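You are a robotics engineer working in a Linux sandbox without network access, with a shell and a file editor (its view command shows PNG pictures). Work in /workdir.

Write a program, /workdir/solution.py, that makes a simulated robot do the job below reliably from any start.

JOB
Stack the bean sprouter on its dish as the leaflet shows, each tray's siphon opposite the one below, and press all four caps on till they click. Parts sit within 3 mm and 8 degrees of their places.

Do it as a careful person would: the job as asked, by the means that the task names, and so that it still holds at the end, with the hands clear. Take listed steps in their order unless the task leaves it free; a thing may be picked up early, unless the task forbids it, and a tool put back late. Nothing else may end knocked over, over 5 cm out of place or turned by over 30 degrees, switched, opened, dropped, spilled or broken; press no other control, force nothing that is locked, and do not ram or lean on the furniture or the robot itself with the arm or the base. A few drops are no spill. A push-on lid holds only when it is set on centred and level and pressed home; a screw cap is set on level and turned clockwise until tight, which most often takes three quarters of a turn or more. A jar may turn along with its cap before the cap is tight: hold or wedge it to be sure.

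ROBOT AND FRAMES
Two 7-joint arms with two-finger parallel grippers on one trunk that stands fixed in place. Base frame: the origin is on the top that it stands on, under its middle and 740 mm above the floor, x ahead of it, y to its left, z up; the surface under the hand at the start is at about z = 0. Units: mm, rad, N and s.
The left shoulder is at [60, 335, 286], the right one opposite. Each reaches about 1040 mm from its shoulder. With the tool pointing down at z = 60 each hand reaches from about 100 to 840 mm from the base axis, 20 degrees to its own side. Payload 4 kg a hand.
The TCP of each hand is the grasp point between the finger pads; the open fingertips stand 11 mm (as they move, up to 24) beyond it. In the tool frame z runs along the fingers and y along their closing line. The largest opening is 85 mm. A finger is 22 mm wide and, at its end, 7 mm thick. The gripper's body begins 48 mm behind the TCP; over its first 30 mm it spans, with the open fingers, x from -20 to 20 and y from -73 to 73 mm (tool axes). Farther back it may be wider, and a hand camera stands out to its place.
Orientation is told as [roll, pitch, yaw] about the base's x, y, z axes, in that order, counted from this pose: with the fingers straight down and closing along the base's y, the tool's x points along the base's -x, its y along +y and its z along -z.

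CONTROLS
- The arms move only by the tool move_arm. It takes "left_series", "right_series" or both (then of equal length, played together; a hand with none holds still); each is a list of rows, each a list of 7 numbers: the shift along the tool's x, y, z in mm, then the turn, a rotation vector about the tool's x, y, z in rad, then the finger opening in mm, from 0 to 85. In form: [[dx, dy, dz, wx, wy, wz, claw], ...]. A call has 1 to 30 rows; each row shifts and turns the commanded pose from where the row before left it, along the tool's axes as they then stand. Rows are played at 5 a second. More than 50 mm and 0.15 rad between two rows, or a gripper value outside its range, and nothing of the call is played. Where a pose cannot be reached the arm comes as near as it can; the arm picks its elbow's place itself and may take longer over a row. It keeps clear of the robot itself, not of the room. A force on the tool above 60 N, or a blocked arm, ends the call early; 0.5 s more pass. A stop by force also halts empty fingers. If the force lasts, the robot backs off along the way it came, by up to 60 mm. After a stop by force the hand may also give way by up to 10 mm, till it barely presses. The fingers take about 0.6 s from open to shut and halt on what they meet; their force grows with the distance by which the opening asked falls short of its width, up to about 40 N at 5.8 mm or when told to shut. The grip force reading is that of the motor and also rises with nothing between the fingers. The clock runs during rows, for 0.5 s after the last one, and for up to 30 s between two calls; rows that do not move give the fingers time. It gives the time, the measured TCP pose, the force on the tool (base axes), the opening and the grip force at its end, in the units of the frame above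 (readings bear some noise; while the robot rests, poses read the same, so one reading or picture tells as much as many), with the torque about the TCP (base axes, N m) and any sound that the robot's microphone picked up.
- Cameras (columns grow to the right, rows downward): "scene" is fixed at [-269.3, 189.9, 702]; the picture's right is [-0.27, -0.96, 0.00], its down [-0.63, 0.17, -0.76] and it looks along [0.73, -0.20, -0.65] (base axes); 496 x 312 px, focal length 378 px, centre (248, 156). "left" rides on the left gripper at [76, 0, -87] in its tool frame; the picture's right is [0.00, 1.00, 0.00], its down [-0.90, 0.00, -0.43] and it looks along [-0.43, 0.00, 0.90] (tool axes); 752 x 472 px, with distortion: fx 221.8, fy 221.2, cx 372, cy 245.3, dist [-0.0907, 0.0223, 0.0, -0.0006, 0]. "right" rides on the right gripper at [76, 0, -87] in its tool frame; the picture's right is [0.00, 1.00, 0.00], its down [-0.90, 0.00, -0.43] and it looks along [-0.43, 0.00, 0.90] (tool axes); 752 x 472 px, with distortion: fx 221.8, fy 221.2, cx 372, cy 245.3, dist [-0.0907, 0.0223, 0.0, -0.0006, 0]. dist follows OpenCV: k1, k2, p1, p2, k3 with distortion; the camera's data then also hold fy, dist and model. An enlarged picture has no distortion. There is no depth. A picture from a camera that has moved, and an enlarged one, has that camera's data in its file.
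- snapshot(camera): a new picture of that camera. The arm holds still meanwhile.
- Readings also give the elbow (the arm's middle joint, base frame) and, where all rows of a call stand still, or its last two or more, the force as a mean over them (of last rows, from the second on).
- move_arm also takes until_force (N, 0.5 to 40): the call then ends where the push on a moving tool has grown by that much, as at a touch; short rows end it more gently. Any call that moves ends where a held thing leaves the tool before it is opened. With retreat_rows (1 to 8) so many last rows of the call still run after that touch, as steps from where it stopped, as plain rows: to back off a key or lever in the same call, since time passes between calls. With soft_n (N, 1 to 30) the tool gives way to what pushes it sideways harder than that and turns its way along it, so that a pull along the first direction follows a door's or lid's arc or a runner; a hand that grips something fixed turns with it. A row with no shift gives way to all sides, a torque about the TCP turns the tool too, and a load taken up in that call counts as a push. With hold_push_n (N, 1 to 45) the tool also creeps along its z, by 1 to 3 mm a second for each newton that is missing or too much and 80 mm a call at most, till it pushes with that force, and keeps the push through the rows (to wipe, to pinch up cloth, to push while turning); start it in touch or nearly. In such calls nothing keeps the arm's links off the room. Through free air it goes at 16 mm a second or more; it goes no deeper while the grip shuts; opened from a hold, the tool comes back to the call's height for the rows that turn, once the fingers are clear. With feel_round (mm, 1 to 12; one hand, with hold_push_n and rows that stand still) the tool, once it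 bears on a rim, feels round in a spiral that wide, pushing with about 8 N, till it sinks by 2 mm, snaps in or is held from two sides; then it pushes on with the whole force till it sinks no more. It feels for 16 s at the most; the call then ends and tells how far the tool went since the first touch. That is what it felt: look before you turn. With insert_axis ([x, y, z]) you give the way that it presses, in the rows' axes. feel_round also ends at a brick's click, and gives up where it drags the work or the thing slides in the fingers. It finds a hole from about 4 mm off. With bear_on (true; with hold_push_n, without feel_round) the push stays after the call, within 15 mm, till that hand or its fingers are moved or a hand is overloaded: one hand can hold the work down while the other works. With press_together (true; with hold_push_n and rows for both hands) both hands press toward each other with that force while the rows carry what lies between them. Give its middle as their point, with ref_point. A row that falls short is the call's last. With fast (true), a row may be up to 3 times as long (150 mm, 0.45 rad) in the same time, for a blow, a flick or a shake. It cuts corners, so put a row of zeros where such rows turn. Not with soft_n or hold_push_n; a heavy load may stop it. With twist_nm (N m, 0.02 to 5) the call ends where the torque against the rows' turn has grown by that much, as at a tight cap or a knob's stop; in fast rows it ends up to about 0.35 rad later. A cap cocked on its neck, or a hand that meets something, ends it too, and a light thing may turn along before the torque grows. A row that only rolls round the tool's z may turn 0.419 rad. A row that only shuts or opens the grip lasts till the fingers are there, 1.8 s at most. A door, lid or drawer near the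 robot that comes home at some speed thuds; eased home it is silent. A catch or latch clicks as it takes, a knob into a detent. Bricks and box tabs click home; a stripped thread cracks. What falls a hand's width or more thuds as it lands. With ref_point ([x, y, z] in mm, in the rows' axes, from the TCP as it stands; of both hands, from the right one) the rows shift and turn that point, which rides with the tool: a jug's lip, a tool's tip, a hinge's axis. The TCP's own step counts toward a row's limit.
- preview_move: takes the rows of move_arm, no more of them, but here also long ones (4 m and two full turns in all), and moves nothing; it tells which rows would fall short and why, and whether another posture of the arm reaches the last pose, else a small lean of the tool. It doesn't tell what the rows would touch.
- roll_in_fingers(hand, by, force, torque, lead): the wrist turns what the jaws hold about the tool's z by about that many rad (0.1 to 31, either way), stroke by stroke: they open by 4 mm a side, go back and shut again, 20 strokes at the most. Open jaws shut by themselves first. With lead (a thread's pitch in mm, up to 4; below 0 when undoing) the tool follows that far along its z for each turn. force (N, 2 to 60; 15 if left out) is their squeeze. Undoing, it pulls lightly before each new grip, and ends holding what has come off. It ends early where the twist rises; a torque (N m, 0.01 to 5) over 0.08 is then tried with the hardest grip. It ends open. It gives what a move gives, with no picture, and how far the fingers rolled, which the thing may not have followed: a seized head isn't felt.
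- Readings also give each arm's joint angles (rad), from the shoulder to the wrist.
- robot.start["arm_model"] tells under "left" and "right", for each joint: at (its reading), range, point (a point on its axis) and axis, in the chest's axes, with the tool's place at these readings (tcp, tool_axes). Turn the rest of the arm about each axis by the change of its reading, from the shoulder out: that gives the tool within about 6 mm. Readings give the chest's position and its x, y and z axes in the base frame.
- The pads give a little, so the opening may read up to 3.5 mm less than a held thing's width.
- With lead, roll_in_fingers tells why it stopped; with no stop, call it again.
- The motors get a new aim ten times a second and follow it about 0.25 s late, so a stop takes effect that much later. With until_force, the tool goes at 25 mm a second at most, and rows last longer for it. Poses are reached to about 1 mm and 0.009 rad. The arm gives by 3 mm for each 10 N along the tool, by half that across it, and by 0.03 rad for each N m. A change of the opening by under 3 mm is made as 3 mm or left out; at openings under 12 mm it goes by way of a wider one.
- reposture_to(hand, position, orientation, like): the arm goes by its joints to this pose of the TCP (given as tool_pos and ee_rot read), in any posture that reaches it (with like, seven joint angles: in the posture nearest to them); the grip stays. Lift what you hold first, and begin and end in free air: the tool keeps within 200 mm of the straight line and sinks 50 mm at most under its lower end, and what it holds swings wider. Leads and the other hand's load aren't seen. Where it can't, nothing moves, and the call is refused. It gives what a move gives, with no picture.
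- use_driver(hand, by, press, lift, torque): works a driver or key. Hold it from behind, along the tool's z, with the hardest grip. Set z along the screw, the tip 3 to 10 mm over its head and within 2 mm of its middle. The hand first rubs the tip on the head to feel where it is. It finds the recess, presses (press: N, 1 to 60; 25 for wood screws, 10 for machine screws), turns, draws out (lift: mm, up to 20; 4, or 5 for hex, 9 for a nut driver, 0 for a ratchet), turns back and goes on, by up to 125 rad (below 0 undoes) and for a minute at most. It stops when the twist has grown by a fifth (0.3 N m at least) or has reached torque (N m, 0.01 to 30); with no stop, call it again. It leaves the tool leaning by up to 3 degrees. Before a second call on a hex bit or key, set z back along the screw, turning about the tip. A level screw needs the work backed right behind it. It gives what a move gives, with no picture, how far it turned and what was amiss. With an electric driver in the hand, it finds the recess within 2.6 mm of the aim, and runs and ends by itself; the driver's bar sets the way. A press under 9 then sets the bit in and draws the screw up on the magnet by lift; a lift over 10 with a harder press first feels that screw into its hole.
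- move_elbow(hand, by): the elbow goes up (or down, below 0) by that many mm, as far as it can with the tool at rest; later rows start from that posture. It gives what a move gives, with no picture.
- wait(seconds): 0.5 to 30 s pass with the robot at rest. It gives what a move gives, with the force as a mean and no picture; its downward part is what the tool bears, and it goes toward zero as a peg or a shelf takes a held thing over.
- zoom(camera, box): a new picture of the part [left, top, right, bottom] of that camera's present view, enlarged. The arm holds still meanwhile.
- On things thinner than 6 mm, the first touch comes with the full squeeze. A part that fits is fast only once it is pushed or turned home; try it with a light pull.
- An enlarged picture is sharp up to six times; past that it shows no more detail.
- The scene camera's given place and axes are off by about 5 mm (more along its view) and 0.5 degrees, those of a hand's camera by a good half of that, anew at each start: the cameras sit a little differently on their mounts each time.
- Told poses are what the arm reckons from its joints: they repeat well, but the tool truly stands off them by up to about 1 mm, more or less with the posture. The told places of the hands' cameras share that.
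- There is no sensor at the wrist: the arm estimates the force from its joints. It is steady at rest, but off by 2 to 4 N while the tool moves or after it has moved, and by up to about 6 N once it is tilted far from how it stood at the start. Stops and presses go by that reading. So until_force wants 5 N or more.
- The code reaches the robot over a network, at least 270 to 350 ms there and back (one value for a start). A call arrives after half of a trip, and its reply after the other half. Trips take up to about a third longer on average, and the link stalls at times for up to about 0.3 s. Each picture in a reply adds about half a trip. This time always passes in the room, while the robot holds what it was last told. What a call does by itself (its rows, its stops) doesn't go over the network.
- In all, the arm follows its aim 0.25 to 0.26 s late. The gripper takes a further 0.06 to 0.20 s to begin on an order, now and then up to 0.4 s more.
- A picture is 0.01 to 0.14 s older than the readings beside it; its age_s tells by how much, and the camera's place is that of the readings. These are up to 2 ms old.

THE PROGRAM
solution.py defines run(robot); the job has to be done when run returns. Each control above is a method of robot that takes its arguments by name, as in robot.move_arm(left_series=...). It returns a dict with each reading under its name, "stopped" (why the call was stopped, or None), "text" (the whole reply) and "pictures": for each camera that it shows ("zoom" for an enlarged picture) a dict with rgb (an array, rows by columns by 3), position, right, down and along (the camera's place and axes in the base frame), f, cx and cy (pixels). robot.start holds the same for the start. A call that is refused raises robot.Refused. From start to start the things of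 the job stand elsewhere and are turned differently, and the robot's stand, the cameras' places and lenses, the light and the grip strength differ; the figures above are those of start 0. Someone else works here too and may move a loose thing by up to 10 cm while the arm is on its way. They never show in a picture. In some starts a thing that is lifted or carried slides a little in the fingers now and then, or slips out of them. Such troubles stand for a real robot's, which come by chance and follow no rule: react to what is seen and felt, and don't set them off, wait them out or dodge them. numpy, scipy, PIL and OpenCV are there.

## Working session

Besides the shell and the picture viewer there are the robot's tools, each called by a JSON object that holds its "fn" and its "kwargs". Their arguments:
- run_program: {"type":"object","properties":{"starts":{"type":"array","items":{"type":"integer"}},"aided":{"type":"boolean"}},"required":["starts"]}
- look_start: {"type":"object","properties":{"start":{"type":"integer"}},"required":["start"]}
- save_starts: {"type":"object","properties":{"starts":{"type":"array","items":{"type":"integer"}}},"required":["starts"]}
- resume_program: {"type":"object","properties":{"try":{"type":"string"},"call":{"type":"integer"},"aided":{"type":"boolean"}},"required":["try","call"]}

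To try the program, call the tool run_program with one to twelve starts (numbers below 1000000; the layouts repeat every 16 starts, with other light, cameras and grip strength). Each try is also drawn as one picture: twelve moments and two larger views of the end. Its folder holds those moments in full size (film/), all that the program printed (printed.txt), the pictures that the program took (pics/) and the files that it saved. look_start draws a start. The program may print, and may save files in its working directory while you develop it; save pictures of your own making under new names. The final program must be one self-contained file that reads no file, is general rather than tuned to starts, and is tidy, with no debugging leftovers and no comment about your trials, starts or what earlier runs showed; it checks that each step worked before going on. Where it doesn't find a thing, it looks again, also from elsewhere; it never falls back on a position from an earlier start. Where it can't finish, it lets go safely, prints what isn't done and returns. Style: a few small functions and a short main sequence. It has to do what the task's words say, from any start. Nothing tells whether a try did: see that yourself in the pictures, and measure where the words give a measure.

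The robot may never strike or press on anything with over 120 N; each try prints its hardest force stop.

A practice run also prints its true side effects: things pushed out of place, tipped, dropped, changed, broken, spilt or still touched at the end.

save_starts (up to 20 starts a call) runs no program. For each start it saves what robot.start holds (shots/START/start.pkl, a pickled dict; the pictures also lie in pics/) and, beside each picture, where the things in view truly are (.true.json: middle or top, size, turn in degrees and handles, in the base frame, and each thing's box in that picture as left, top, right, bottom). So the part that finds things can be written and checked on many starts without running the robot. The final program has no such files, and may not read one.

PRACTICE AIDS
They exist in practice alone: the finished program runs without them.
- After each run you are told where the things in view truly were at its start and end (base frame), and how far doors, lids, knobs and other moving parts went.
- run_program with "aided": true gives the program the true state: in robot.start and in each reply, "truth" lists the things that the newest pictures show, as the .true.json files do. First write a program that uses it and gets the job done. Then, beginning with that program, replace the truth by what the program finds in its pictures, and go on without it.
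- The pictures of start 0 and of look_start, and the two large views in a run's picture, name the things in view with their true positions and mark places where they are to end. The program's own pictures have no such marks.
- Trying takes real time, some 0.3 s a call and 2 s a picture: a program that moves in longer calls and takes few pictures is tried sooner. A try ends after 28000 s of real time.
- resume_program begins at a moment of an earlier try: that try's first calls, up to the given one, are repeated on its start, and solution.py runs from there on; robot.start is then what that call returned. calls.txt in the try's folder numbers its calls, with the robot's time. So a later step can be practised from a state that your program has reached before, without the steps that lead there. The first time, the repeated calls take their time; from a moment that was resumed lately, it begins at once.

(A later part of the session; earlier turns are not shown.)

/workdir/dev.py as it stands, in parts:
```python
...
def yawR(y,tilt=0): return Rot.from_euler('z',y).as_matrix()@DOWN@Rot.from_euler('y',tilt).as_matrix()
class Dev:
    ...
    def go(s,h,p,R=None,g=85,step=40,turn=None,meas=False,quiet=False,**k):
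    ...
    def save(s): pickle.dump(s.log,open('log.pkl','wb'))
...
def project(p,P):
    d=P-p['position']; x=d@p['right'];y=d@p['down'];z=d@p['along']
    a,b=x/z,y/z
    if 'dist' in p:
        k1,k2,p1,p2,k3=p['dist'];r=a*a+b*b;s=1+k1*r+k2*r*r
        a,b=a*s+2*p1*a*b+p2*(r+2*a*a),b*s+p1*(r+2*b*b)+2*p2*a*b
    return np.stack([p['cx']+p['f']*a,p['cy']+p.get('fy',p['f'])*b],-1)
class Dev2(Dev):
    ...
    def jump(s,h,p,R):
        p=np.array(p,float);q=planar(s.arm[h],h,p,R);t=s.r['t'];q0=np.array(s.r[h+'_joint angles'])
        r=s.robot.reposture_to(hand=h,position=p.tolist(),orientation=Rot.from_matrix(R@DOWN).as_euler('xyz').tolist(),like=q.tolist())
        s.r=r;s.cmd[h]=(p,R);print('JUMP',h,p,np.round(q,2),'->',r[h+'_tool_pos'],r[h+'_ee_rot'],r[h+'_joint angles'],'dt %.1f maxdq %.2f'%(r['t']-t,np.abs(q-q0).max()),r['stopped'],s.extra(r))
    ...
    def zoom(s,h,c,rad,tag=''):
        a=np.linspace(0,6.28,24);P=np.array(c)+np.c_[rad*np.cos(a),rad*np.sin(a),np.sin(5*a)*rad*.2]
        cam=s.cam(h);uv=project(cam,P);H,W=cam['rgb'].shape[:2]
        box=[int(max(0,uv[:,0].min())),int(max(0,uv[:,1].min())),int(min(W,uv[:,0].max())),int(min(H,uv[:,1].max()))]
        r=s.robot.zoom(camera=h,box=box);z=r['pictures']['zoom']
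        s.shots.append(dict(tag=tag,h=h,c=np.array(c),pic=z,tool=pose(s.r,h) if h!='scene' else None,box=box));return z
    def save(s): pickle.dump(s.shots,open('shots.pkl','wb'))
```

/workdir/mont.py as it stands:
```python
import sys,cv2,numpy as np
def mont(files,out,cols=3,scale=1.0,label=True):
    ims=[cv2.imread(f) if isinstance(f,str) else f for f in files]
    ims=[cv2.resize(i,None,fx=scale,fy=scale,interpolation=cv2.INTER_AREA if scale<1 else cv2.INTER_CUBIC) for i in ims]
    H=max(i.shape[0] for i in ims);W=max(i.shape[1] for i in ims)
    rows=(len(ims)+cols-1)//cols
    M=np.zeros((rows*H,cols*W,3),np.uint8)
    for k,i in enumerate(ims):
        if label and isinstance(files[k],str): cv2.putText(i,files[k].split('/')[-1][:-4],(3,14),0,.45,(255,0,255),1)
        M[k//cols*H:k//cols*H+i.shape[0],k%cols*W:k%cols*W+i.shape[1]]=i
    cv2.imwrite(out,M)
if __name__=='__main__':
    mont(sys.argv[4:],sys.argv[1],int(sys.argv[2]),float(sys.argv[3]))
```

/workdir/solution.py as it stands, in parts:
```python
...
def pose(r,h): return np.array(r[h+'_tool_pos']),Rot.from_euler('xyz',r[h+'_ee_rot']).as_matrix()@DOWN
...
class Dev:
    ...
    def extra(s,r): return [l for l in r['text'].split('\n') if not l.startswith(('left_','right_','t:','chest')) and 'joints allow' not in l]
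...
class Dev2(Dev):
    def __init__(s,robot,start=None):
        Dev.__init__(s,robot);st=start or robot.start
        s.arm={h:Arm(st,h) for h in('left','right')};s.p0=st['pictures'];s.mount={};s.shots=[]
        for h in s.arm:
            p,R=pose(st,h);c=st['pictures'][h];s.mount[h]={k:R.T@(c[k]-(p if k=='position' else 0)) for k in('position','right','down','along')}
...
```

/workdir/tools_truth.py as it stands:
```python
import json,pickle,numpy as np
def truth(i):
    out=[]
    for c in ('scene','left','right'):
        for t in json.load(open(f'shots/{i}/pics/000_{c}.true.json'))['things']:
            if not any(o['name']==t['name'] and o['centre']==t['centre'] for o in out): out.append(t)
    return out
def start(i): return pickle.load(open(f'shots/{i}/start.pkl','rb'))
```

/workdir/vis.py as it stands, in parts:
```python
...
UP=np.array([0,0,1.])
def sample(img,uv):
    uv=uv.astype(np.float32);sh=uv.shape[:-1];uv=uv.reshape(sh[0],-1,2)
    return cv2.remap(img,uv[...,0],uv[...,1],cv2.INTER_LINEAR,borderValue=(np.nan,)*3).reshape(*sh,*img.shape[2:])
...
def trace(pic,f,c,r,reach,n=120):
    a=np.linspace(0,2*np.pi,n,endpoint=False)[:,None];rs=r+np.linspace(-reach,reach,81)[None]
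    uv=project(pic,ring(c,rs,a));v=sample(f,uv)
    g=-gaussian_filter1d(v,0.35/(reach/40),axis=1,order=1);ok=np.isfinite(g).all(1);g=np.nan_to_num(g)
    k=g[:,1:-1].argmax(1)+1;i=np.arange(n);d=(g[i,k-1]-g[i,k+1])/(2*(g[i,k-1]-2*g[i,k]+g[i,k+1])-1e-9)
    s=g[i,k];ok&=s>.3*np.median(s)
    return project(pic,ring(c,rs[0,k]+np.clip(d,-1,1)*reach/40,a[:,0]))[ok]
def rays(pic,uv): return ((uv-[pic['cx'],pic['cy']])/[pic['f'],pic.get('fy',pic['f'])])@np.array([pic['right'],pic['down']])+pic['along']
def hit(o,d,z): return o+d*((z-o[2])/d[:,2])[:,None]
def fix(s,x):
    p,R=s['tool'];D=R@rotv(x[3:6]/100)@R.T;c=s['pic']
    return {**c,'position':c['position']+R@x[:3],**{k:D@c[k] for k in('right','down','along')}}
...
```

```bash
cd /workdir; cat > t2.py <<'E'
from vis import *
from mont import mont
np.set_printoptions(precision=2,suppress=True,linewidth=200)
S=pickle.load(open('runs/007_start2/shots.pkl','rb'));x=pickle.load(open('x007.pkl','rb'))
out=[]
for tag,c,yaw in(('tray',x[10:13],89),('tray2',x[14:17],116)):
    T=[s for s in S if s['tag']==tag];b=c-[0,0,45.2]
    for name,y0 in(('post',[*b[:2],b[2]+41,9]),('peg',[*(b[:2]+45*np.array([np.cos(np.radians(yaw)),np.sin(np.radians(yaw))])),b[2]+19,3.3])):
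        y=np.array(y0)
        for it in range(4):
            E=[trace(fix(s,x),s['pic']['rgb'].astype(np.float32).mean(2),y[:3],y[3],2.2,40) for s in T]
            y=least_squares(lambda y:np.concatenate([np.linalg.norm(hit(fix(s,x)['position'],rays(fix(s,x),e),y[2])-y[:3],axis=1)-y[3] for s,e in zip(T,E)]),y,loss='cauchy',f_scale=.2).x
        print(tag,name,y[:3]-b,y[3],np.linalg.norm(y[:2]-b[:2]),np.degrees(np.arctan2(*(y[:2]-b[:2])[::-1])))
        if name=='peg':
          for s in T[:3]:
            g=np.linspace(-30,30,300);X,Y=np.meshgrid(g,g);P=np.stack([X,-Y,0*X],-1)+y[:3]
            im=sample(s['pic']['rgb'][...,::-1].copy(),project(fix(s,x),P));cv2.circle(im,(150,150),int(y[3]*5),(0,0,255));out.append(im)
mont(out,'pics/m.png',6)
E
python3 t2.py
cat dev.py > solution.py; cat >> solution.py <<'E'
def run(robot):
    import pickle
    D=Dev2(robot,pickle.load(open('/workdir/shots/2/start.pkl','rb')));h='left'
    dish=np.array([497.7,64.2,0.]);cap=np.array([446.3,-148,0.]);Z=lambda z:np.array([0,0,z])
    az=np.arctan2(cap[1]-335,cap[0]-60)+np.pi
    for y in (-1.5,0):
        D.jump(h,cap+Z(110),yawR(az+y));D.zoom(h,cap+Z(15),25,'cap')
    D.go(h,cap+Z(60),g=40,step=20);D.zoom(h,cap+Z(15),25,'cap')
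    D.go(h,cap+Z(32),g=40,step=10);D.zoom(h,cap+Z(15),25,'cap')
    D.go(h,cap+Z(32),g=0);D.zoom(h,cap+Z(15),25,'capgrip');D.zoom('scene',cap+Z(25),40,'s')
    D.go(h,cap+Z(150),g=0,step=20);D.zoom(h,cap+Z(133),25,'capheld');D.zoom('scene',cap+Z(143),40,'s')
    a=np.radians(116);peg=dish+45*np.array([np.cos(a),np.sin(a),0])
    D.jump(h,peg+Z(150),yawR(a));robot.snapshot(camera=h);D.zoom(h,peg+Z(48),25,'peg')
    D.go(h,peg+Z(110),g=0,step=20);D.zoom(h,peg+Z(60),35,'peg')
    D.go(h,peg+Z(90),g=0,step=10);D.zoom(h,peg+Z(60),35,'peg')
    D.save()
E
```

```text
tray post [-0.01  0.04 40.17] 10.060483150739076 0.0408075307147741 99.43330297419777
tray peg [ 0.48 45.23 24.59] 3.5274860121421034 45.22904858722106 89.39598152971838
tray2 post [-0.03 -0.01 39.91] 10.08678179490597 0.027701767010831203 -164.75639480047744
tray2 peg [-18.75  40.58  25.35] 3.4049306450783834 44.70667796154603 114.80132280497841
```

View /workdir/pics/m.png

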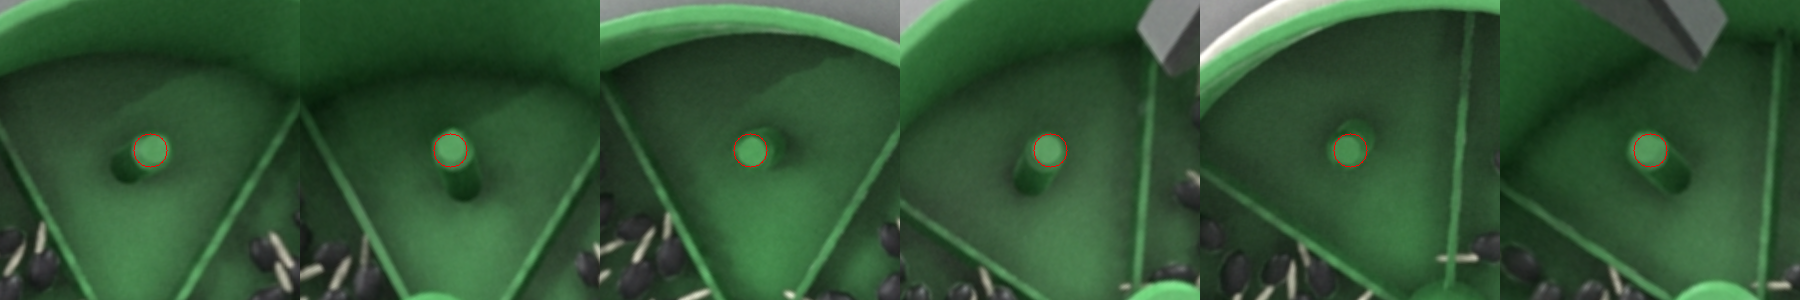

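```bash
cd /workdir; python3 - <<'E'
import pickle
s=pickle.load(open('shots/2/start.pkl','rb'))
small={k:v for k,v in s.items() if k!='pictures'}
small['pictures']={c:{k:(v.tolist() if hasattr(v,'tolist') else v) for k,v in p.items() if k!='rgb'} for c,p in s['pictures'].items()}
src=open('solution.py').read()
src=src.replace("    import pickle\n","    st=%r\n    for c,p in st['pictures'].items():\n        for k in p: p[k]=np.array(p[k])\n        p['rgb']=np.zeros((312,496,3) if c=='scene' else (472,752,3))\n"%small).replace("pickle.load(open('/workdir/shots/2/start.pkl','rb'))","st")
src=src.replace("a=np.radians(116)","a=np.radians(114.8)").replace("D.go(h,peg+Z(90),g=0,step=10);D.zoom(h,peg+Z(60),35,'peg')","""D.go(h,peg+Z(90),g=0,step=10);D.zoom(h,peg+Z(60),35,'peg')
    for z in range(88,58,-2):
        r=D.go(h,peg+Z(z),g=0)
        if r['left_contact_force'][2]>48: break
    D.zoom(h,peg+Z(55),35,'peg')
    p=pose(D.r,h)[0];D.go(h,p+Z(1),g=0);D.go(h,p+Z(1),g=32);D.go(h,p+Z(80),g=32,step=20);D.zoom(h,peg+Z(55),35,'peg');D.zoom('scene',dish+Z(55),85,'s')""")
open('solution.py','w').write(src)
E
```

```text
(no output)
```

{"fn": "resume_program", "kwargs": {"try": "runs/007_start2", "call": 57, "aided": true}}

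```text
start 2: the program ran to its end; ended at 179 s after 42 calls; force stops 0; side effects: none; picture: runs/008_start2/film.png
truly, at the start (base frame, mm): drip dish middle [497.0, 65.0, 18.0], turned 72.0 degrees; sprouting tray middle [194.0, 88.0, 23.0], turned 89.0 degrees; sprouting tray middle [200.0, -150.0, 23.0], turned 4.0 degrees; sprouting tray middle [729.0, -128.0, 23.0], turned 170.0 degrees; sprouter lid middle [728.0, 186.0, 19.0], turned 148.0 degrees; siphon cap middle [404.0, -160.0, 11.0], turned 4.0 degrees; siphon cap middle [446.0, -148.0, 11.0], turned 80.0 degrees; siphon cap middle [771.0, 45.0, 11.0], turned -65.0 degrees; vent cap middle [854.0, -80.0, 9.0], turned 122.0 degrees; leaflet middle [478.0, -335.0, 133.0], turned -180.0 degrees
truly, at the end (base frame, mm): drip dish middle [497.0, 65.0, 18.0], turned 72.0 degrees; sprouting tray middle [497.0, 64.0, 52.0], turned 116.0 degrees; sprouting tray middle [200.0, -150.0, 23.0], turned 4.0 degrees; sprouting tray middle [729.0, -128.0, 23.0], turned 170.0 degrees; sprouter lid middle [728.0, 186.0, 19.0], turned 148.0 degrees; siphon cap middle [404.0, -160.0, 11.0], turned 4.0 degrees; siphon cap middle [478.0, 105.0, 52.0], turned 74.0 degrees; siphon cap middle [771.0, 45.0, 11.0], turned -65.0 degrees; vent cap middle [854.0, -80.0, 9.0], turned 122.0 degrees; leaflet middle [478.0, -335.0, 133.0], turned -180.0 degrees
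0.19] gap 17.6 44.7 t 159.4 None []
GO left [478.8 105.   86. ] 0 1 -> [478.8, 104.8, 85.6] [0.0, 0.0, 2.0] F [0.5, 0.7, 0.1] M [-0.07, 0.02, 0.2] gap 17.6 45.5 t 160.5 None []
GO left [478.8 105.   84. ] 0 1 -> [479.0, 104.5, 84.3] [0.0, 0.0, 2.0] F [-0.4, 1.0, 1.7] M [-0.07, -0.18, 0.19] gap 17.6 44.8 t 161.5 None []
GO left [478.8 105.   82. ] 0 1 -> [479.0, 104.5, 84.3] [0.0, 0.0, 2.0] F [-1.2, 1.3, 4.8] M [-0.03, -0.15, 0.18] gap 17.6 44.9 t 162.5 None []
GO left [478.8 105.   80. ] 0 1 -> [479.0, 104.5, 84.2] [0.0, 0.0, 2.0] F [-2.3, 1.9, 8.8] M [0.01, -0.11, 0.19] gap 17.6 44.6 t 163.5 None []
GO left [478.8 105.   78. ] 0 1 -> [479.0, 104.5, 84.2] [0.0, -0.001, 2.0] F [-3.3, 2.5, 12.5] M [0.03, -0.08, 0.2] gap 17.6 44.4 t 164.5 None []
GO left [478.8 105.   76. ] 0 1 -> [479.5, 104.3, 83.7] [0.0, 0.002, 2.0] F [-2.8, 1.6, 14.8] M [0.07, 0.04, 0.2] gap 17.6 44.8 t 165.5 None []
GO left [478.8 105.   74. ] 0 1 -> [478.7, 104.8, 73.9] [0.0, 0.002, 2.0] F [0.5, 0.5, 1.1] M [-0.04, -0.04, 0.13] gap 17.6 44.6 t 166.5 None []
GO left [478.8 105.   72. ] 0 1 -> [478.9, 104.6, 73.3] [0.0, 0.002, 2.0] F [-0.1, 1.8, 4.3] M [-0.23, -0.05, 0.13] gap 17.6 44.8 t 167.6 None []
GO left [478.8 105.   70. ] 0 1 -> [478.9, 104.6, 73.2] [0.0, 0.002, 2.0] F [-1.1, 2.3, 7.0] M [-0.22, -0.04, 0.13] gap 17.6 44.1 t 168.6 None []
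GO left [478.8 105.   68. ] 0 1 -> [478.9, 104.6, 73.1] [0.0, 0.002, 2.0] F [-2.3, 2.9, 10.8] M [-0.25, -0.02, 0.12] gap 17.6 45.0 t 169.6 None []
GO left [478.8 105.   66. ] 0 1 -> [478.9, 104.7, 72.9] [0.0, 0.003, 2.0] F [-3.5, 3.5, 14.4] M [-0.25, 0.02, 0.13] gap 17.6 44.8 t 170.6 None []
GO left [478.8 105.   64. ] 0 1 -> [479.1, 104.7, 72.1] [0.0, 0.003, 2.0] F [-3.9, 3.8, 16.7] M [-0.28, 0.01, 0.1] gap 17.6 45.0 t 171.6 None []
GO left [478.8 105.   62. ] 0 1 -> [479.1, 104.7, 72.1] [0.0, 0.003, 2.0] F [-5.2, 4.5, 21.2] M [-0.26, 0.04, 0.09] gap 17.6 44.9 t 172.6 None []
GO left [478.8 105.   60. ] 0 1 -> [479.1, 104.7, 72.1] [0.0, 0.003, 1.998] F [-6.5, 5.2, 25.1] M [-0.26, 0.06, 0.07] gap 17.6 44.6 t 173.6 None []
GO left [479.1 104.7  73.1] 0 1 -> [479.2, 104.7, 73.2] [0.0, 0.0, 2.0] F [0.9, 1.4, 1.6] M [-0.31, 0.0, 0.08] gap 17.6 44.9 t 175.0 None []
GO left [479.1 104.7  73.1] 32 1 -> [479.2, 104.8, 73.2] [0.0, 0.0, 2.0] F [0.9, 1.7, 0.9] M [-0.31, 0.01, 0.07] gap 32.4 0.0 t 176.2 None []
GO left [479.1 104.7 152.1] 32 4 -> [478.8, 104.7, 152.9] [-0.002, 0.002, 2.0] F [2.6, 0.3, -0.2] M [-0.07, 0.35, -0.02] gap 32.4 0.0 t 177.8 None []
```

```bash
cd /workdir; d=$(ls -d runs/* | tail -1); cut -c1-230 $d/printed.txt | head -16; ls $d/pics | tail -3;  python3 mont.py pics/m.png 4 0.65 $(ls $d/pics/*.png | tail -n 16)
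```

```text
JUMP left [ 446.3 -148.   110. ] [0.89 0.9  0.   1.1  0.   1.15 1.51] -> [446.3, -148.0, 109.7] [0.003, 0.002, 0.747] [0.88, 0.897, -0.019, 1.096, 0.016, 1.152, 1.496] dt 5.5 maxdq 1.52 None []
JUMP left [ 446.3 -148.   110. ] [0.89 0.9  0.   1.1  0.   1.15 0.01] -> [446.1, -148.2, 110.1] [-0.002, 0.002, 2.248] [0.892, 0.892, 0.003, 1.105, 0.0, 1.141, 0.005] dt 5.8 maxdq 1.49 None []
GO left [ 446.3 -148.    60. ] 40 3 -> [446.4, -148.3, 60.0] [-0.002, 0.002, 2.246] F [1.5, 1.6, 0.0] M [-0.46, 0.4, 0.08] gap 39.6 0.0 t 143.6 None []
GO left [ 446.3 -148.    32. ] 40 3 -> [446.0, -147.6, 31.9] [-0.002, 0.002, 2.246] F [1.7, 0.4, -0.4] M [-0.16, 0.37, 0.0] gap 39.6 0.0 t 145.6 None []
GO left [ 446.3 -148.    32. ] 0 1 -> [446.1, -147.7, 32.1] [-0.002, 0.002, 2.246] F [1.9, 0.2, 0.1] M [-0.14, 0.38, -0.01] gap 18.0 45.2 t 147.4 None []
GO left [ 446.3 -148.   150. ] 0 6 -> [445.8, -147.8, 150.5] [-0.002, 0.002, 2.246] F [1.4, 0.5, -1.2] M [-0.13, 0.32, -0.02] gap 18.0 45.0 t 150.3 None []
JUMP left [478.82465629 105.04998653 150.        ] [0.49 0.55 0.   1.64 0.   0.94 0.65] -> [479.0, 105.0, 150.4] [-0.002, 0.002, 2.009] [0.473, 0.552, -0.024, 1.646, 0.016, 0.942, 0.628] dt 3.7 maxdq 0.65 None []
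GO left [478.8 105.  110. ] 0 2 -> [478.2, 105.1, 110.2] [0.0, 0.0, 2.002] F [0.5, 0.3, -0.5] M [-0.15, 0.14, 0.08] gap 17.6 44.5 t 156.2 None []
GO left [478.8 105.   90. ] 0 2 -> [479.0, 104.7, 89.6] [0.0, 0.0, 2.0] F [-0.3, 2.2, -0.1] M [-0.3, -0.03, 0.19] gap 17.6 45.1 t 158.0 None []
GO left [478.8 105.   88. ] 0 1 -> [478.9, 104.8, 87.7] [0.0, 0.0, 2.0] F [0.6, 1.2, 0.0] M [-0.18, 0.08, 0.19] gap 17.6 44.7 t 159.4 None []
GO left [478.8 105.   86. ] 0 1 -> [478.8, 104.8, 85.6] [0.0, 0.0, 2.0] F [0.5, 0.7, 0.1] M [-0.07, 0.02, 0.2] gap 17.6 45.5 t 160.5 None []
GO left [478.8 105.   84. ] 0 1 -> [479.0, 104.5, 84.3] [0.0, 0.0, 2.0] F [-0.4, 1.0, 1.7] M [-0.07, -0.18, 0.19] gap 17.6 44.8 t 161.5 None []
GO left [478.8 105.   82. ] 0 1 -> [479.0, 104.5, 84.3] [0.0, 0.0, 2.0] F [-1.2, 1.3, 4.8] M [-0.03, -0.15, 0.18] gap 17.6 44.9 t 162.5 None []
GO left [478.8 105.   80. ] 0 1 -> [479.0, 104.5, 84.2] [0.0, 0.0, 2.0] F [-2.3, 1.9, 8.8] M [0.01, -0.11, 0.19] gap 17.6 44.6 t 163.5 None []
GO left [478.8 105.   78. ] 0 1 -> [479.0, 104.5, 84.2] [0.0, -0.001, 2.0] F [-3.3, 2.5, 12.5] M [0.03, -0.08, 0.2] gap 17.6 44.4 t 164.5 None []
GO left [478.8 105.   76. ] 0 1 -> [479.5, 104.3, 83.7] [0.0, 0.002, 2.0] F [-2.8, 1.6, 14.8] M [0.07, 0.04, 0.2] gap 17.6 44.8 t 165.5 None []
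121_zoom.png
122_zoom.json
122_zoom.png
```

View /workdir/pics/m.png

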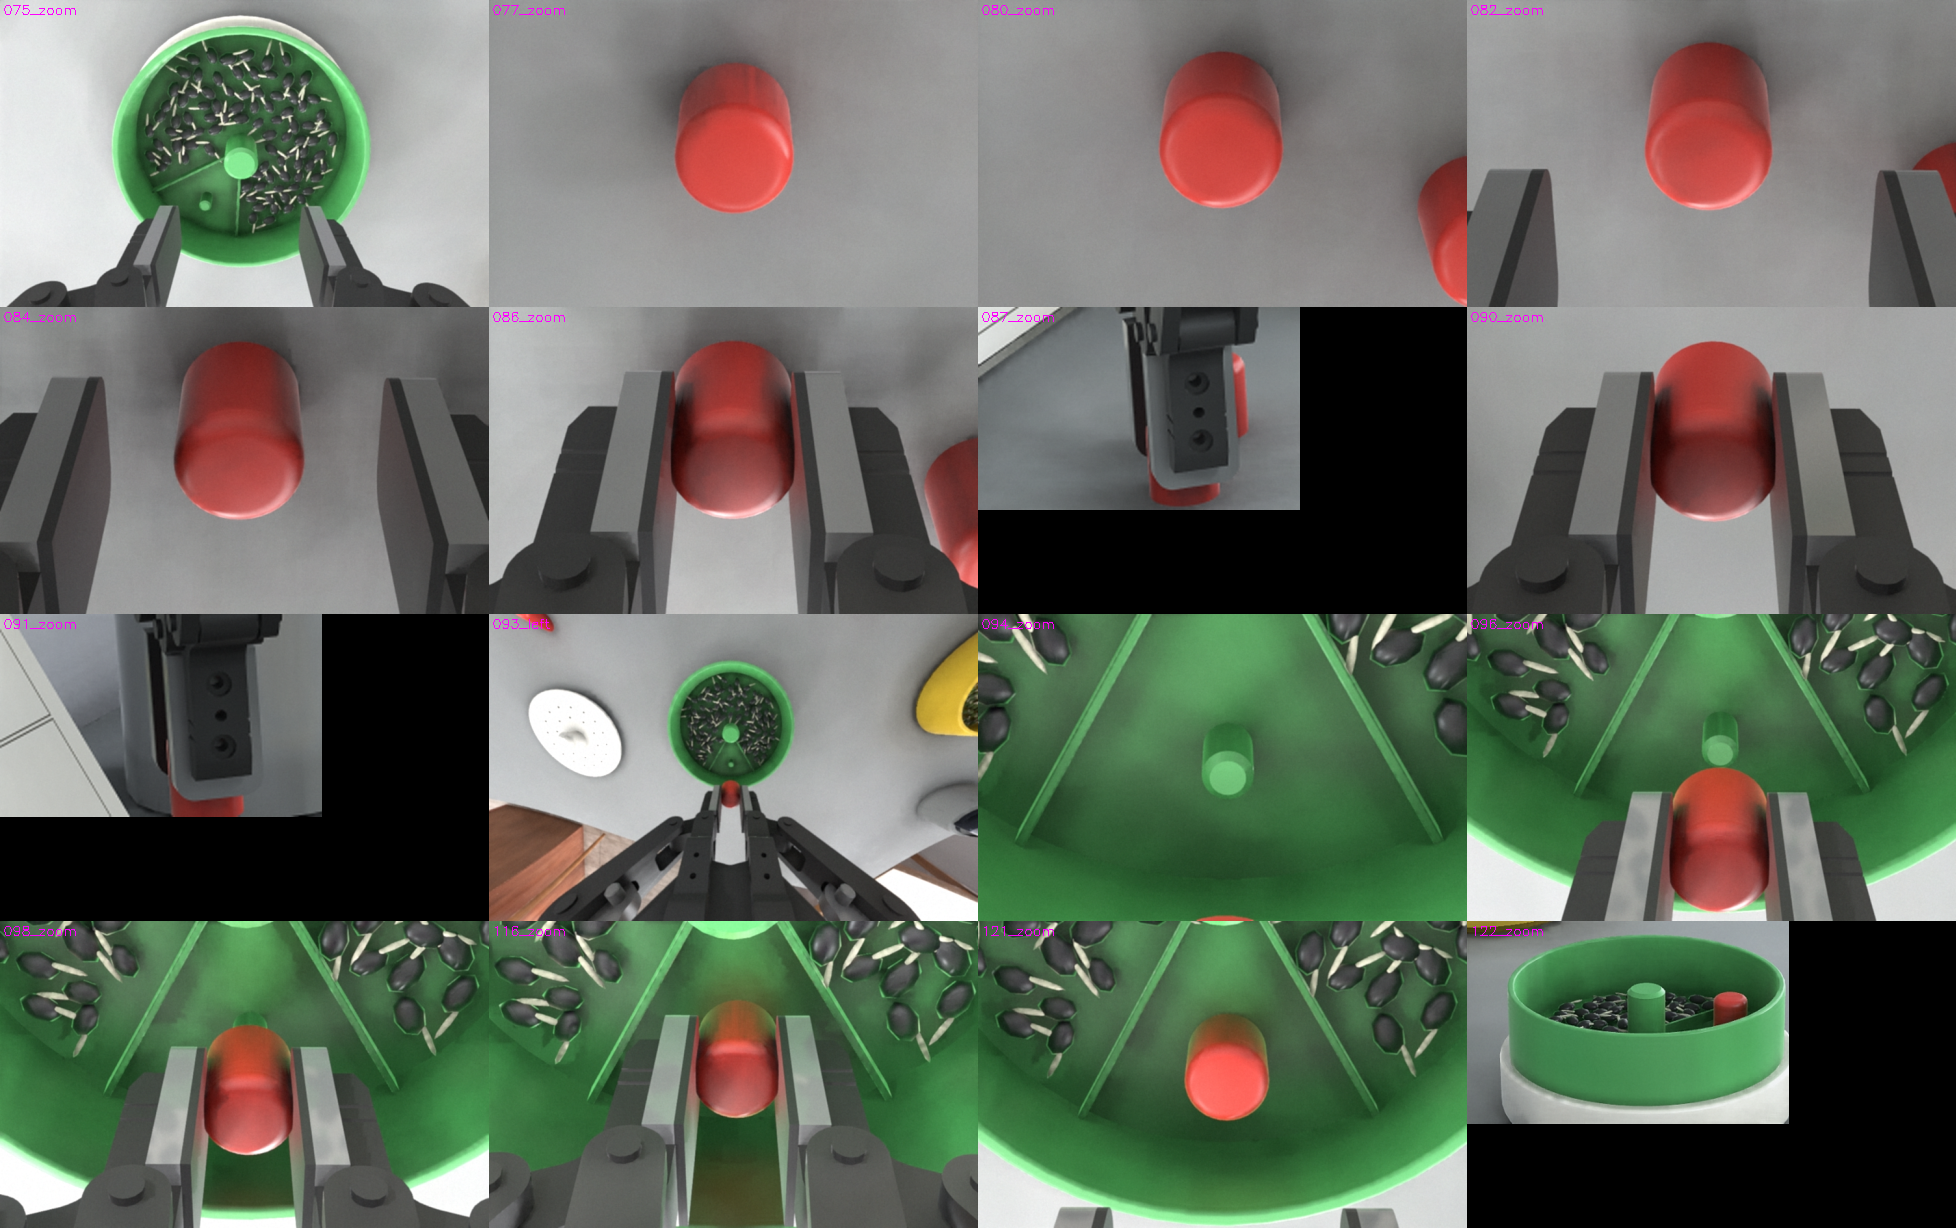

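```bash
cd /workdir; sed -n '/^6[89]\|^7[0-9]\|^9[0-9]/p' runs/008_start2/calls.txt | tr '\n' ';'; head -3 runs/008_start2/calls.txt; tail -2 runs/008_start2/calls.txt; cat > mkres.py <<'E'
import pickle,sys
s=pickle.load(open(f'shots/{sys.argv[1]}/start.pkl','rb'))
small={k:v for k,v in s.items() if k not in('pictures','text')}
small['pictures']={c:{k:(v.tolist() if hasattr(v,'tolist') else v) for k,v in p.items() if k!='rgb'} for c,p in s['pictures'].items()}
print(open('dev.py').read());print("ST=%r\nfor c,p in ST['pictures'].items():\n    for k in p: p[k]=np.array(p[k])\n    p['rgb']=np.zeros((312,496,3) if c=='scene' else (472,752,3))\nZ=lambda z:np.array([0,0,z])\n"%small)
E
```

```text
68 148.2 s zoom;69 150.3 s move_arm;70 150.6 s zoom;71 151.0 s zoom;72 154.0 s reposture_to;73 154.3 s snapshot;74 154.8 s zoom;75 156.2 s move_arm;76 156.5 s zoom;77 158.0 s move_arm;78 158.3 s zoom;79 159.4 s move_arm;90 170.6 s move_arm;91 171.6 s move_arm;92 172.6 s move_arm;93 173.6 s move_arm;94 173.9 s zoom;95 175.0 s move_arm;96 176.2 s move_arm;97 177.8 s move_arm;98 178.1 s zoom;99 178.6 s zoom;1 8.6 s reposture_to
2 12.5 s reposture_to
3 12.8 s zoom
98 178.1 s zoom
99 178.6 s zoom
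```

```bash
cd /workdir; python3 mkres.py 2 > solution.py; cat >> solution.py <<'E'
def run(robot):
    D=Dev2(robot,ST) if 0 else None
    r=robot.wait(seconds=.5);robot.start=r
    D=Dev2(robot,ST);h='left';D.cmd[h]=(np.array([478.8,105,90.]),yawR(np.radians(114.8)))
    for n in (5,10,15,20,25,30,35,40,45):
        r=robot.move_arm(left_series=[[0,0,0,0,0,0,0]]*8,hold_push_n=n);D.r=r
        print(n,r['left_tool_pos'],r['left_contact_force'],r['t'],r['stopped'],D.extra(r),[k for k in r if not k.startswith(('left_','right_','chest'))],r['text'].split('\n')[0],[t['centre'] for t in r['truth'] if t['name']=='siphon cap'])
        if n in(10,25,45): D.zoom(h,[478.8,105,55],35)
    r=robot.move_arm(left_series=[[0,0,-2,0,0,0,0]]*1);print(r['left_tool_pos'],r['left_contact_force'])
    for i in range(10):
        r=robot.move_arm(left_series=[[0,0,-3,0,0,0,0]]*1);print(r['left_tool_pos'],r['left_contact_force'],D.extra(r))
E
```

```text
(no output)
```

{"fn": "resume_program", "kwargs": {"try": "runs/008_start2", "call": 78, "aided": true}}

```text
start 2: the program ran to its end; ended at 194 s after 24 calls; force stops 0; side effects: sprout tray0 is still touched; sprout siphon1 is still touched; picture: runs/009_start2/film.png
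truly, at the start (base frame, mm): drip dish middle [497.0, 65.0, 18.0], turned 72.0 degrees; sprouting tray middle [194.0, 88.0, 23.0], turned 89.0 degrees; sprouting tray middle [200.0, -150.0, 23.0], turned 4.0 degrees; sprouting tray middle [729.0, -128.0, 23.0], turned 170.0 degrees; sprouter lid middle [728.0, 186.0, 19.0], turned 148.0 degrees; siphon cap middle [404.0, -160.0, 11.0], turned 4.0 degrees; siphon cap middle [446.0, -148.0, 11.0], turned 80.0 degrees; siphon cap middle [771.0, 45.0, 11.0], turned -65.0 degrees; vent cap middle [854.0, -80.0, 9.0], turned 122.0 degrees; leaflet middle [478.0, -335.0, 133.0], turned -180.0 degrees
truly, at the end (base frame, mm): drip dish middle [497.0, 65.0, 18.0], turned 72.0 degrees; sprouting tray middle [496.0, 66.0, 59.0], turned 115.0 degrees; sprouting tray middle [200.0, -150.0, 23.0], turned 4.0 degrees; sprouting tray middle [729.0, -128.0, 23.0], turned 170.0 degrees; sprouter lid middle [728.0, 186.0, 19.0], turned 148.0 degrees; siphon cap middle [404.0, -160.0, 11.0], turned 4.0 degrees; siphon cap middle [477.0, 106.0, 59.0], turned 77.0 degrees; siphon cap middle [771.0, 45.0, 11.0], turned -65.0 degrees; vent cap middle [854.0, -80.0, 9.0], turned 122.0 degrees; leaflet middle [478.0, -335.0, 133.0], turned -180.0 degrees
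-0.1, 0.3, 4.6] 162.1 None [] ['stopped', 'text', 't', "left joints allow a turn about the tool's z of", 'truth', 'pictures'] t: 162.1 [[404.0, -160.0, 11.0], [478.0, 104.0, 63.0], [771.0, 45.0, 11.0]]
10 [478.7, 105.1, 84.3] [-1.7, 1.3, 10.5] 164.6 None [] ['stopped', 'text', 't', "left joints allow a turn about the tool's z of", 'truth', 'pictures'] t: 164.6 [[404.0, -160.0, 11.0], [478.0, 104.0, 63.0], [771.0, 45.0, 11.0]]
15 [479.6, 104.3, 83.4] [-2.2, 1.0, 15.0] 167.4 None [] ['stopped', 'text', 't', "left joints allow a turn about the tool's z of", 'truth', 'pictures'] t: 167.4 [[404.0, -160.0, 11.0], [479.0, 104.0, 62.0], [771.0, 45.0, 11.0]]
20 [479.0, 104.9, 72.2] [-4.8, 3.6, 20.5] 169.8 None [] ['stopped', 'text', 't', "left joints allow a turn about the tool's z of", 'truth', 'pictures'] t: 169.8 [[404.0, -160.0, 11.0], [478.0, 104.0, 51.0], [771.0, 45.0, 11.0]]
25 [479.0, 104.9, 72.2] [-6.0, 4.3, 24.5] 172.2 None [] ['stopped', 'text', 't', "left joints allow a turn about the tool's z of", 'truth', 'pictures'] t: 172.2 [[404.0, -160.0, 11.0], [478.0, 104.0, 51.0], [771.0, 45.0, 11.0]]
30 [479.4, 104.1, 67.7] [-6.4, 3.9, 28.7] 175.1 None ['heard: snap'] ['stopped', 'text', 't', "left joints allow a turn about the tool's z of", 'heard', 'truth', 'pictures'] t: 175.1 [[404.0, -160.0, 11.0], [478.0, 104.0, 51.0], [771.0, 45.0, 11.0]]
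35 [479.8, 103.6, 64.1] [-6.4, 5.1, 35.3] 177.6 None [] ['stopped', 'text', 't', "left joints allow a turn about the tool's z of", 'truth', 'pictures'] t: 177.6 [[404.0, -160.0, 11.0], [478.0, 104.0, 51.0], [771.0, 45.0, 11.0]]
40 [479.9, 103.6, 64.1] [-7.5, 5.9, 39.1] 180.0 None [] ['stopped', 'text', 't', "left joints allow a turn about the tool's z of", 'truth', 'pictures'] t: 180.0 [[404.0, -160.0, 11.0], [478.0, 104.0, 51.0], [771.0, 45.0, 11.0]]
45 [479.9, 103.6, 64.1] [-9.0, 6.8, 45.0] 182.4 None [] ['stopped', 'text', 't', "left joints allow a turn about the tool's z of", 'truth', 'pictures'] t: 182.4 [[404.0, -160.0, 11.0], [478.0, 104.0, 51.0], [771.0, 45.0, 11.0]]
[479.9, 103.6, 64.1] [-7.8, 6.1, 40.8]
[479.9, 103.6, 64.1] [-6.2, 5.1, 35.0] []
[479.9, 103.6, 64.1] [-4.5, 4.2, 29.0] []
[479.9, 103.6, 64.1] [-2.8, 3.2, 23.3] []
[479.9, 103.6, 64.1] [-1.2, 2.2, 17.4] []
[479.9, 103.6, 64.1] [0.5, 1.3, 11.4] []
[479.9, 103.6, 64.1] [2.2, 0.4, 5.5] []
[478.8, 104.9, 64.0] [1.3, 1.2, 0.8] []
[478.8, 105.0, 66.6] [0.3, 0.3, -0.8] []
[478.7, 105.2, 69.5] [-0.8, 1.3, -1.4] []
[478.2, 105.5, 72.0] [0.5, 2.0, -1.1] []
```

```bash
cd /workdir; d=$(ls -d runs/* | tail -1); cut -c1-330 $d/printed.txt | head -8
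```

```text
5 [478.7, 105.1, 84.3] [-0.1, 0.3, 4.6] 162.1 None [] ['stopped', 'text', 't', "left joints allow a turn about the tool's z of", 'truth', 'pictures'] t: 162.1 [[404.0, -160.0, 11.0], [478.0, 104.0, 63.0], [771.0, 45.0, 11.0]]
10 [478.7, 105.1, 84.3] [-1.7, 1.3, 10.5] 164.6 None [] ['stopped', 'text', 't', "left joints allow a turn about the tool's z of", 'truth', 'pictures'] t: 164.6 [[404.0, -160.0, 11.0], [478.0, 104.0, 63.0], [771.0, 45.0, 11.0]]
15 [479.6, 104.3, 83.4] [-2.2, 1.0, 15.0] 167.4 None [] ['stopped', 'text', 't', "left joints allow a turn about the tool's z of", 'truth', 'pictures'] t: 167.4 [[404.0, -160.0, 11.0], [479.0, 104.0, 62.0], [771.0, 45.0, 11.0]]
20 [479.0, 104.9, 72.2] [-4.8, 3.6, 20.5] 169.8 None [] ['stopped', 'text', 't', "left joints allow a turn about the tool's z of", 'truth', 'pictures'] t: 169.8 [[404.0, -160.0, 11.0], [478.0, 104.0, 51.0], [771.0, 45.0, 11.0]]
25 [479.0, 104.9, 72.2] [-6.0, 4.3, 24.5] 172.2 None [] ['stopped', 'text', 't', "left joints allow a turn about the tool's z of", 'truth', 'pictures'] t: 172.2 [[404.0, -160.0, 11.0], [478.0, 104.0, 51.0], [771.0, 45.0, 11.0]]
30 [479.4, 104.1, 67.7] [-6.4, 3.9, 28.7] 175.1 None ['heard: snap'] ['stopped', 'text', 't', "left joints allow a turn about the tool's z of", 'heard', 'truth', 'pictures'] t: 175.1 [[404.0, -160.0, 11.0], [478.0, 104.0, 51.0], [771.0, 45.0, 11.0]]
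35 [479.8, 103.6, 64.1] [-6.4, 5.1, 35.3] 177.6 None [] ['stopped', 'text', 't', "left joints allow a turn about the tool's z of", 'truth', 'pictures'] t: 177.6 [[404.0, -160.0, 11.0], [478.0, 104.0, 51.0], [771.0, 45.0, 11.0]]
40 [479.9, 103.6, 64.1] [-7.5, 5.9, 39.1] 180.0 None [] ['stopped', 'text', 't', "left joints allow a turn about the tool's z of", 'truth', 'pictures'] t: 180.0 [[404.0, -160.0, 11.0], [478.0, 104.0, 51.0], [771.0, 45.0, 11.0]]
```

```bash
cd /workdir; cat > t3.py <<'E'
from tools_truth import *
from vis import *
from mont import mont
out=[]
X,Y=np.meshgrid(np.arange(1200,-200,-3.5),np.arange(750,-750,-3.5),indexing='ij')
for i in (0,1,4,6,7,9,10,11,12,13,14,15):
    s=start(i);p=s['pictures']['scene'];im=sample(p['rgb'][...,::-1].copy(),project(p,np.stack([X,Y,0*X],-1)))
    P=lambda x,y:(int((750-y)/3.5),int((1200-x)/3.5))
    for y in(-450,450): cv2.line(im,P(-200,y),P(1200,y),(0,0,255))
    cv2.line(im,P(750,-750),P(750,750),(0,0,255))
    t=[t for t in truth(i) if t['name']=='leaflet'][0];c=t['centre'];a=np.radians(t['yaw']);u=np.array([np.cos(a),np.sin(a)]);v=np.array([-u[1],u[0]])
    cv2.polylines(im,[np.array([P(*(np.array(c[:2])+u*sx*210+v*sy*96)) for sx,sy in((1,1),(1,-1),(-1,-1),(-1,1))])],True,(255,0,0))
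    cv2.putText(im,str(i),(2,20),0,.7,(255,0,255),2);out.append(im)
mont(out,'pics/m.png',4)
# leaflet plane from two cameras
import json
def load(f):
    p={k:np.array(v) if isinstance(v,list) else v for k,v in json.load(open(f+'.json')).items()};p['rgb']=cv2.imread(f+'.png')[...,::-1].copy();return p
p=load('runs/004_start2/pics/001_zoom')
corners=np.array([[22,91],[318,28],[443,253]])/1.3
def model(x): 
    v0,v1,z1,z0=x;c=np.array([478,-335,0.]);u=np.array([-1.,0,0]);v=np.array([0,-1.,0])
    return np.array([c-210*u+v1*v+z1*UP,c+210*u+v1*v+z1*UP,c+210*u+v0*v+z0*UP])
f=least_squares(lambda x:(project(p,model(x))-corners).ravel(),[-96,50,265,3]);print(f.x,f.fun)
E
python3 t3.py
```

```text
[-102.83406648   43.64669117  265.32257628   -0.84742688] [ 1.43945960e+00  7.36633103e-01 -1.91588819e+00 -1.25584906e+00
  0.00000000e+00 -2.84217094e-14]
```

View /workdir/pics/m.png

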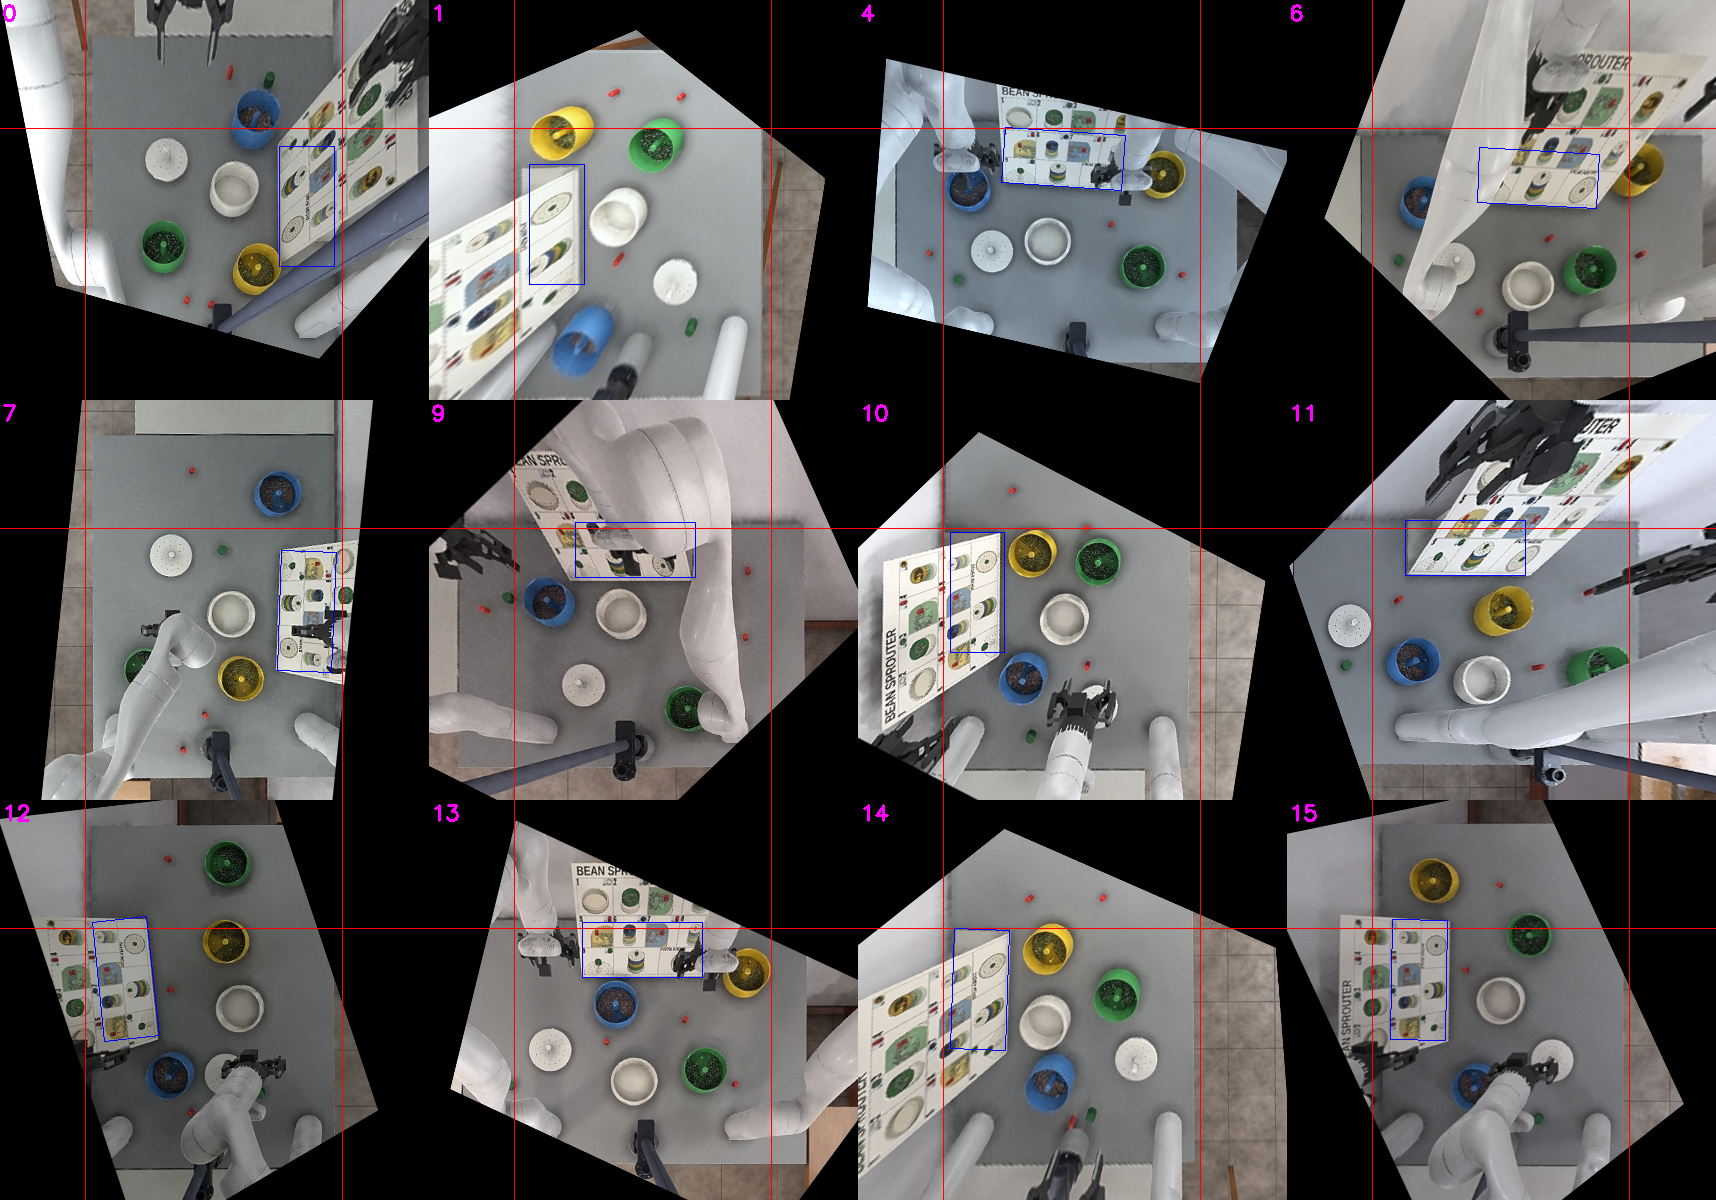

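```bash
cd /workdir; cat dev.py > solution.py; cat >> solution.py <<'E'
Z=lambda z:np.array([0,0,z])
def run(robot):
    D=Dev2(robot);snaps=[];T=[]
    def snap(h,tag):
        r=robot.snapshot(camera=h);snaps.append(dict(h=h,tag=tag,pic=r['pictures'][h],tool=pose(D.r,h)))
        for t in r['truth']:
            if not any(o['name']==t['name'] and o['centre']==t['centre'] for o in T): T.append(t)
    for h in('left','right'):
        p=D.cmd[h][0];D.go(h,[p[0],p[1],400],quiet=True)
    for h in('left','right'): snap(h,'up')
    order=('left','right') if abs(D.cmd['left'][0][1])>abs(D.cmd['right'][0][1]) else ('right','left')
    for h in order:
        s=1 if h=='left' else -1
        side=np.sign(D.r[h+'_joint angles'][6])
        D.jump(h,[430,230*s,400],yawR(side*s*np.pi/2));snap(h,'side')
        D.jump(h,[400,270*s,400],yawR(np.pi));snap(h,'park')
    pickle.dump((snaps,T),open('snaps.pkl','wb'))
E
```

```text
(no output)
```

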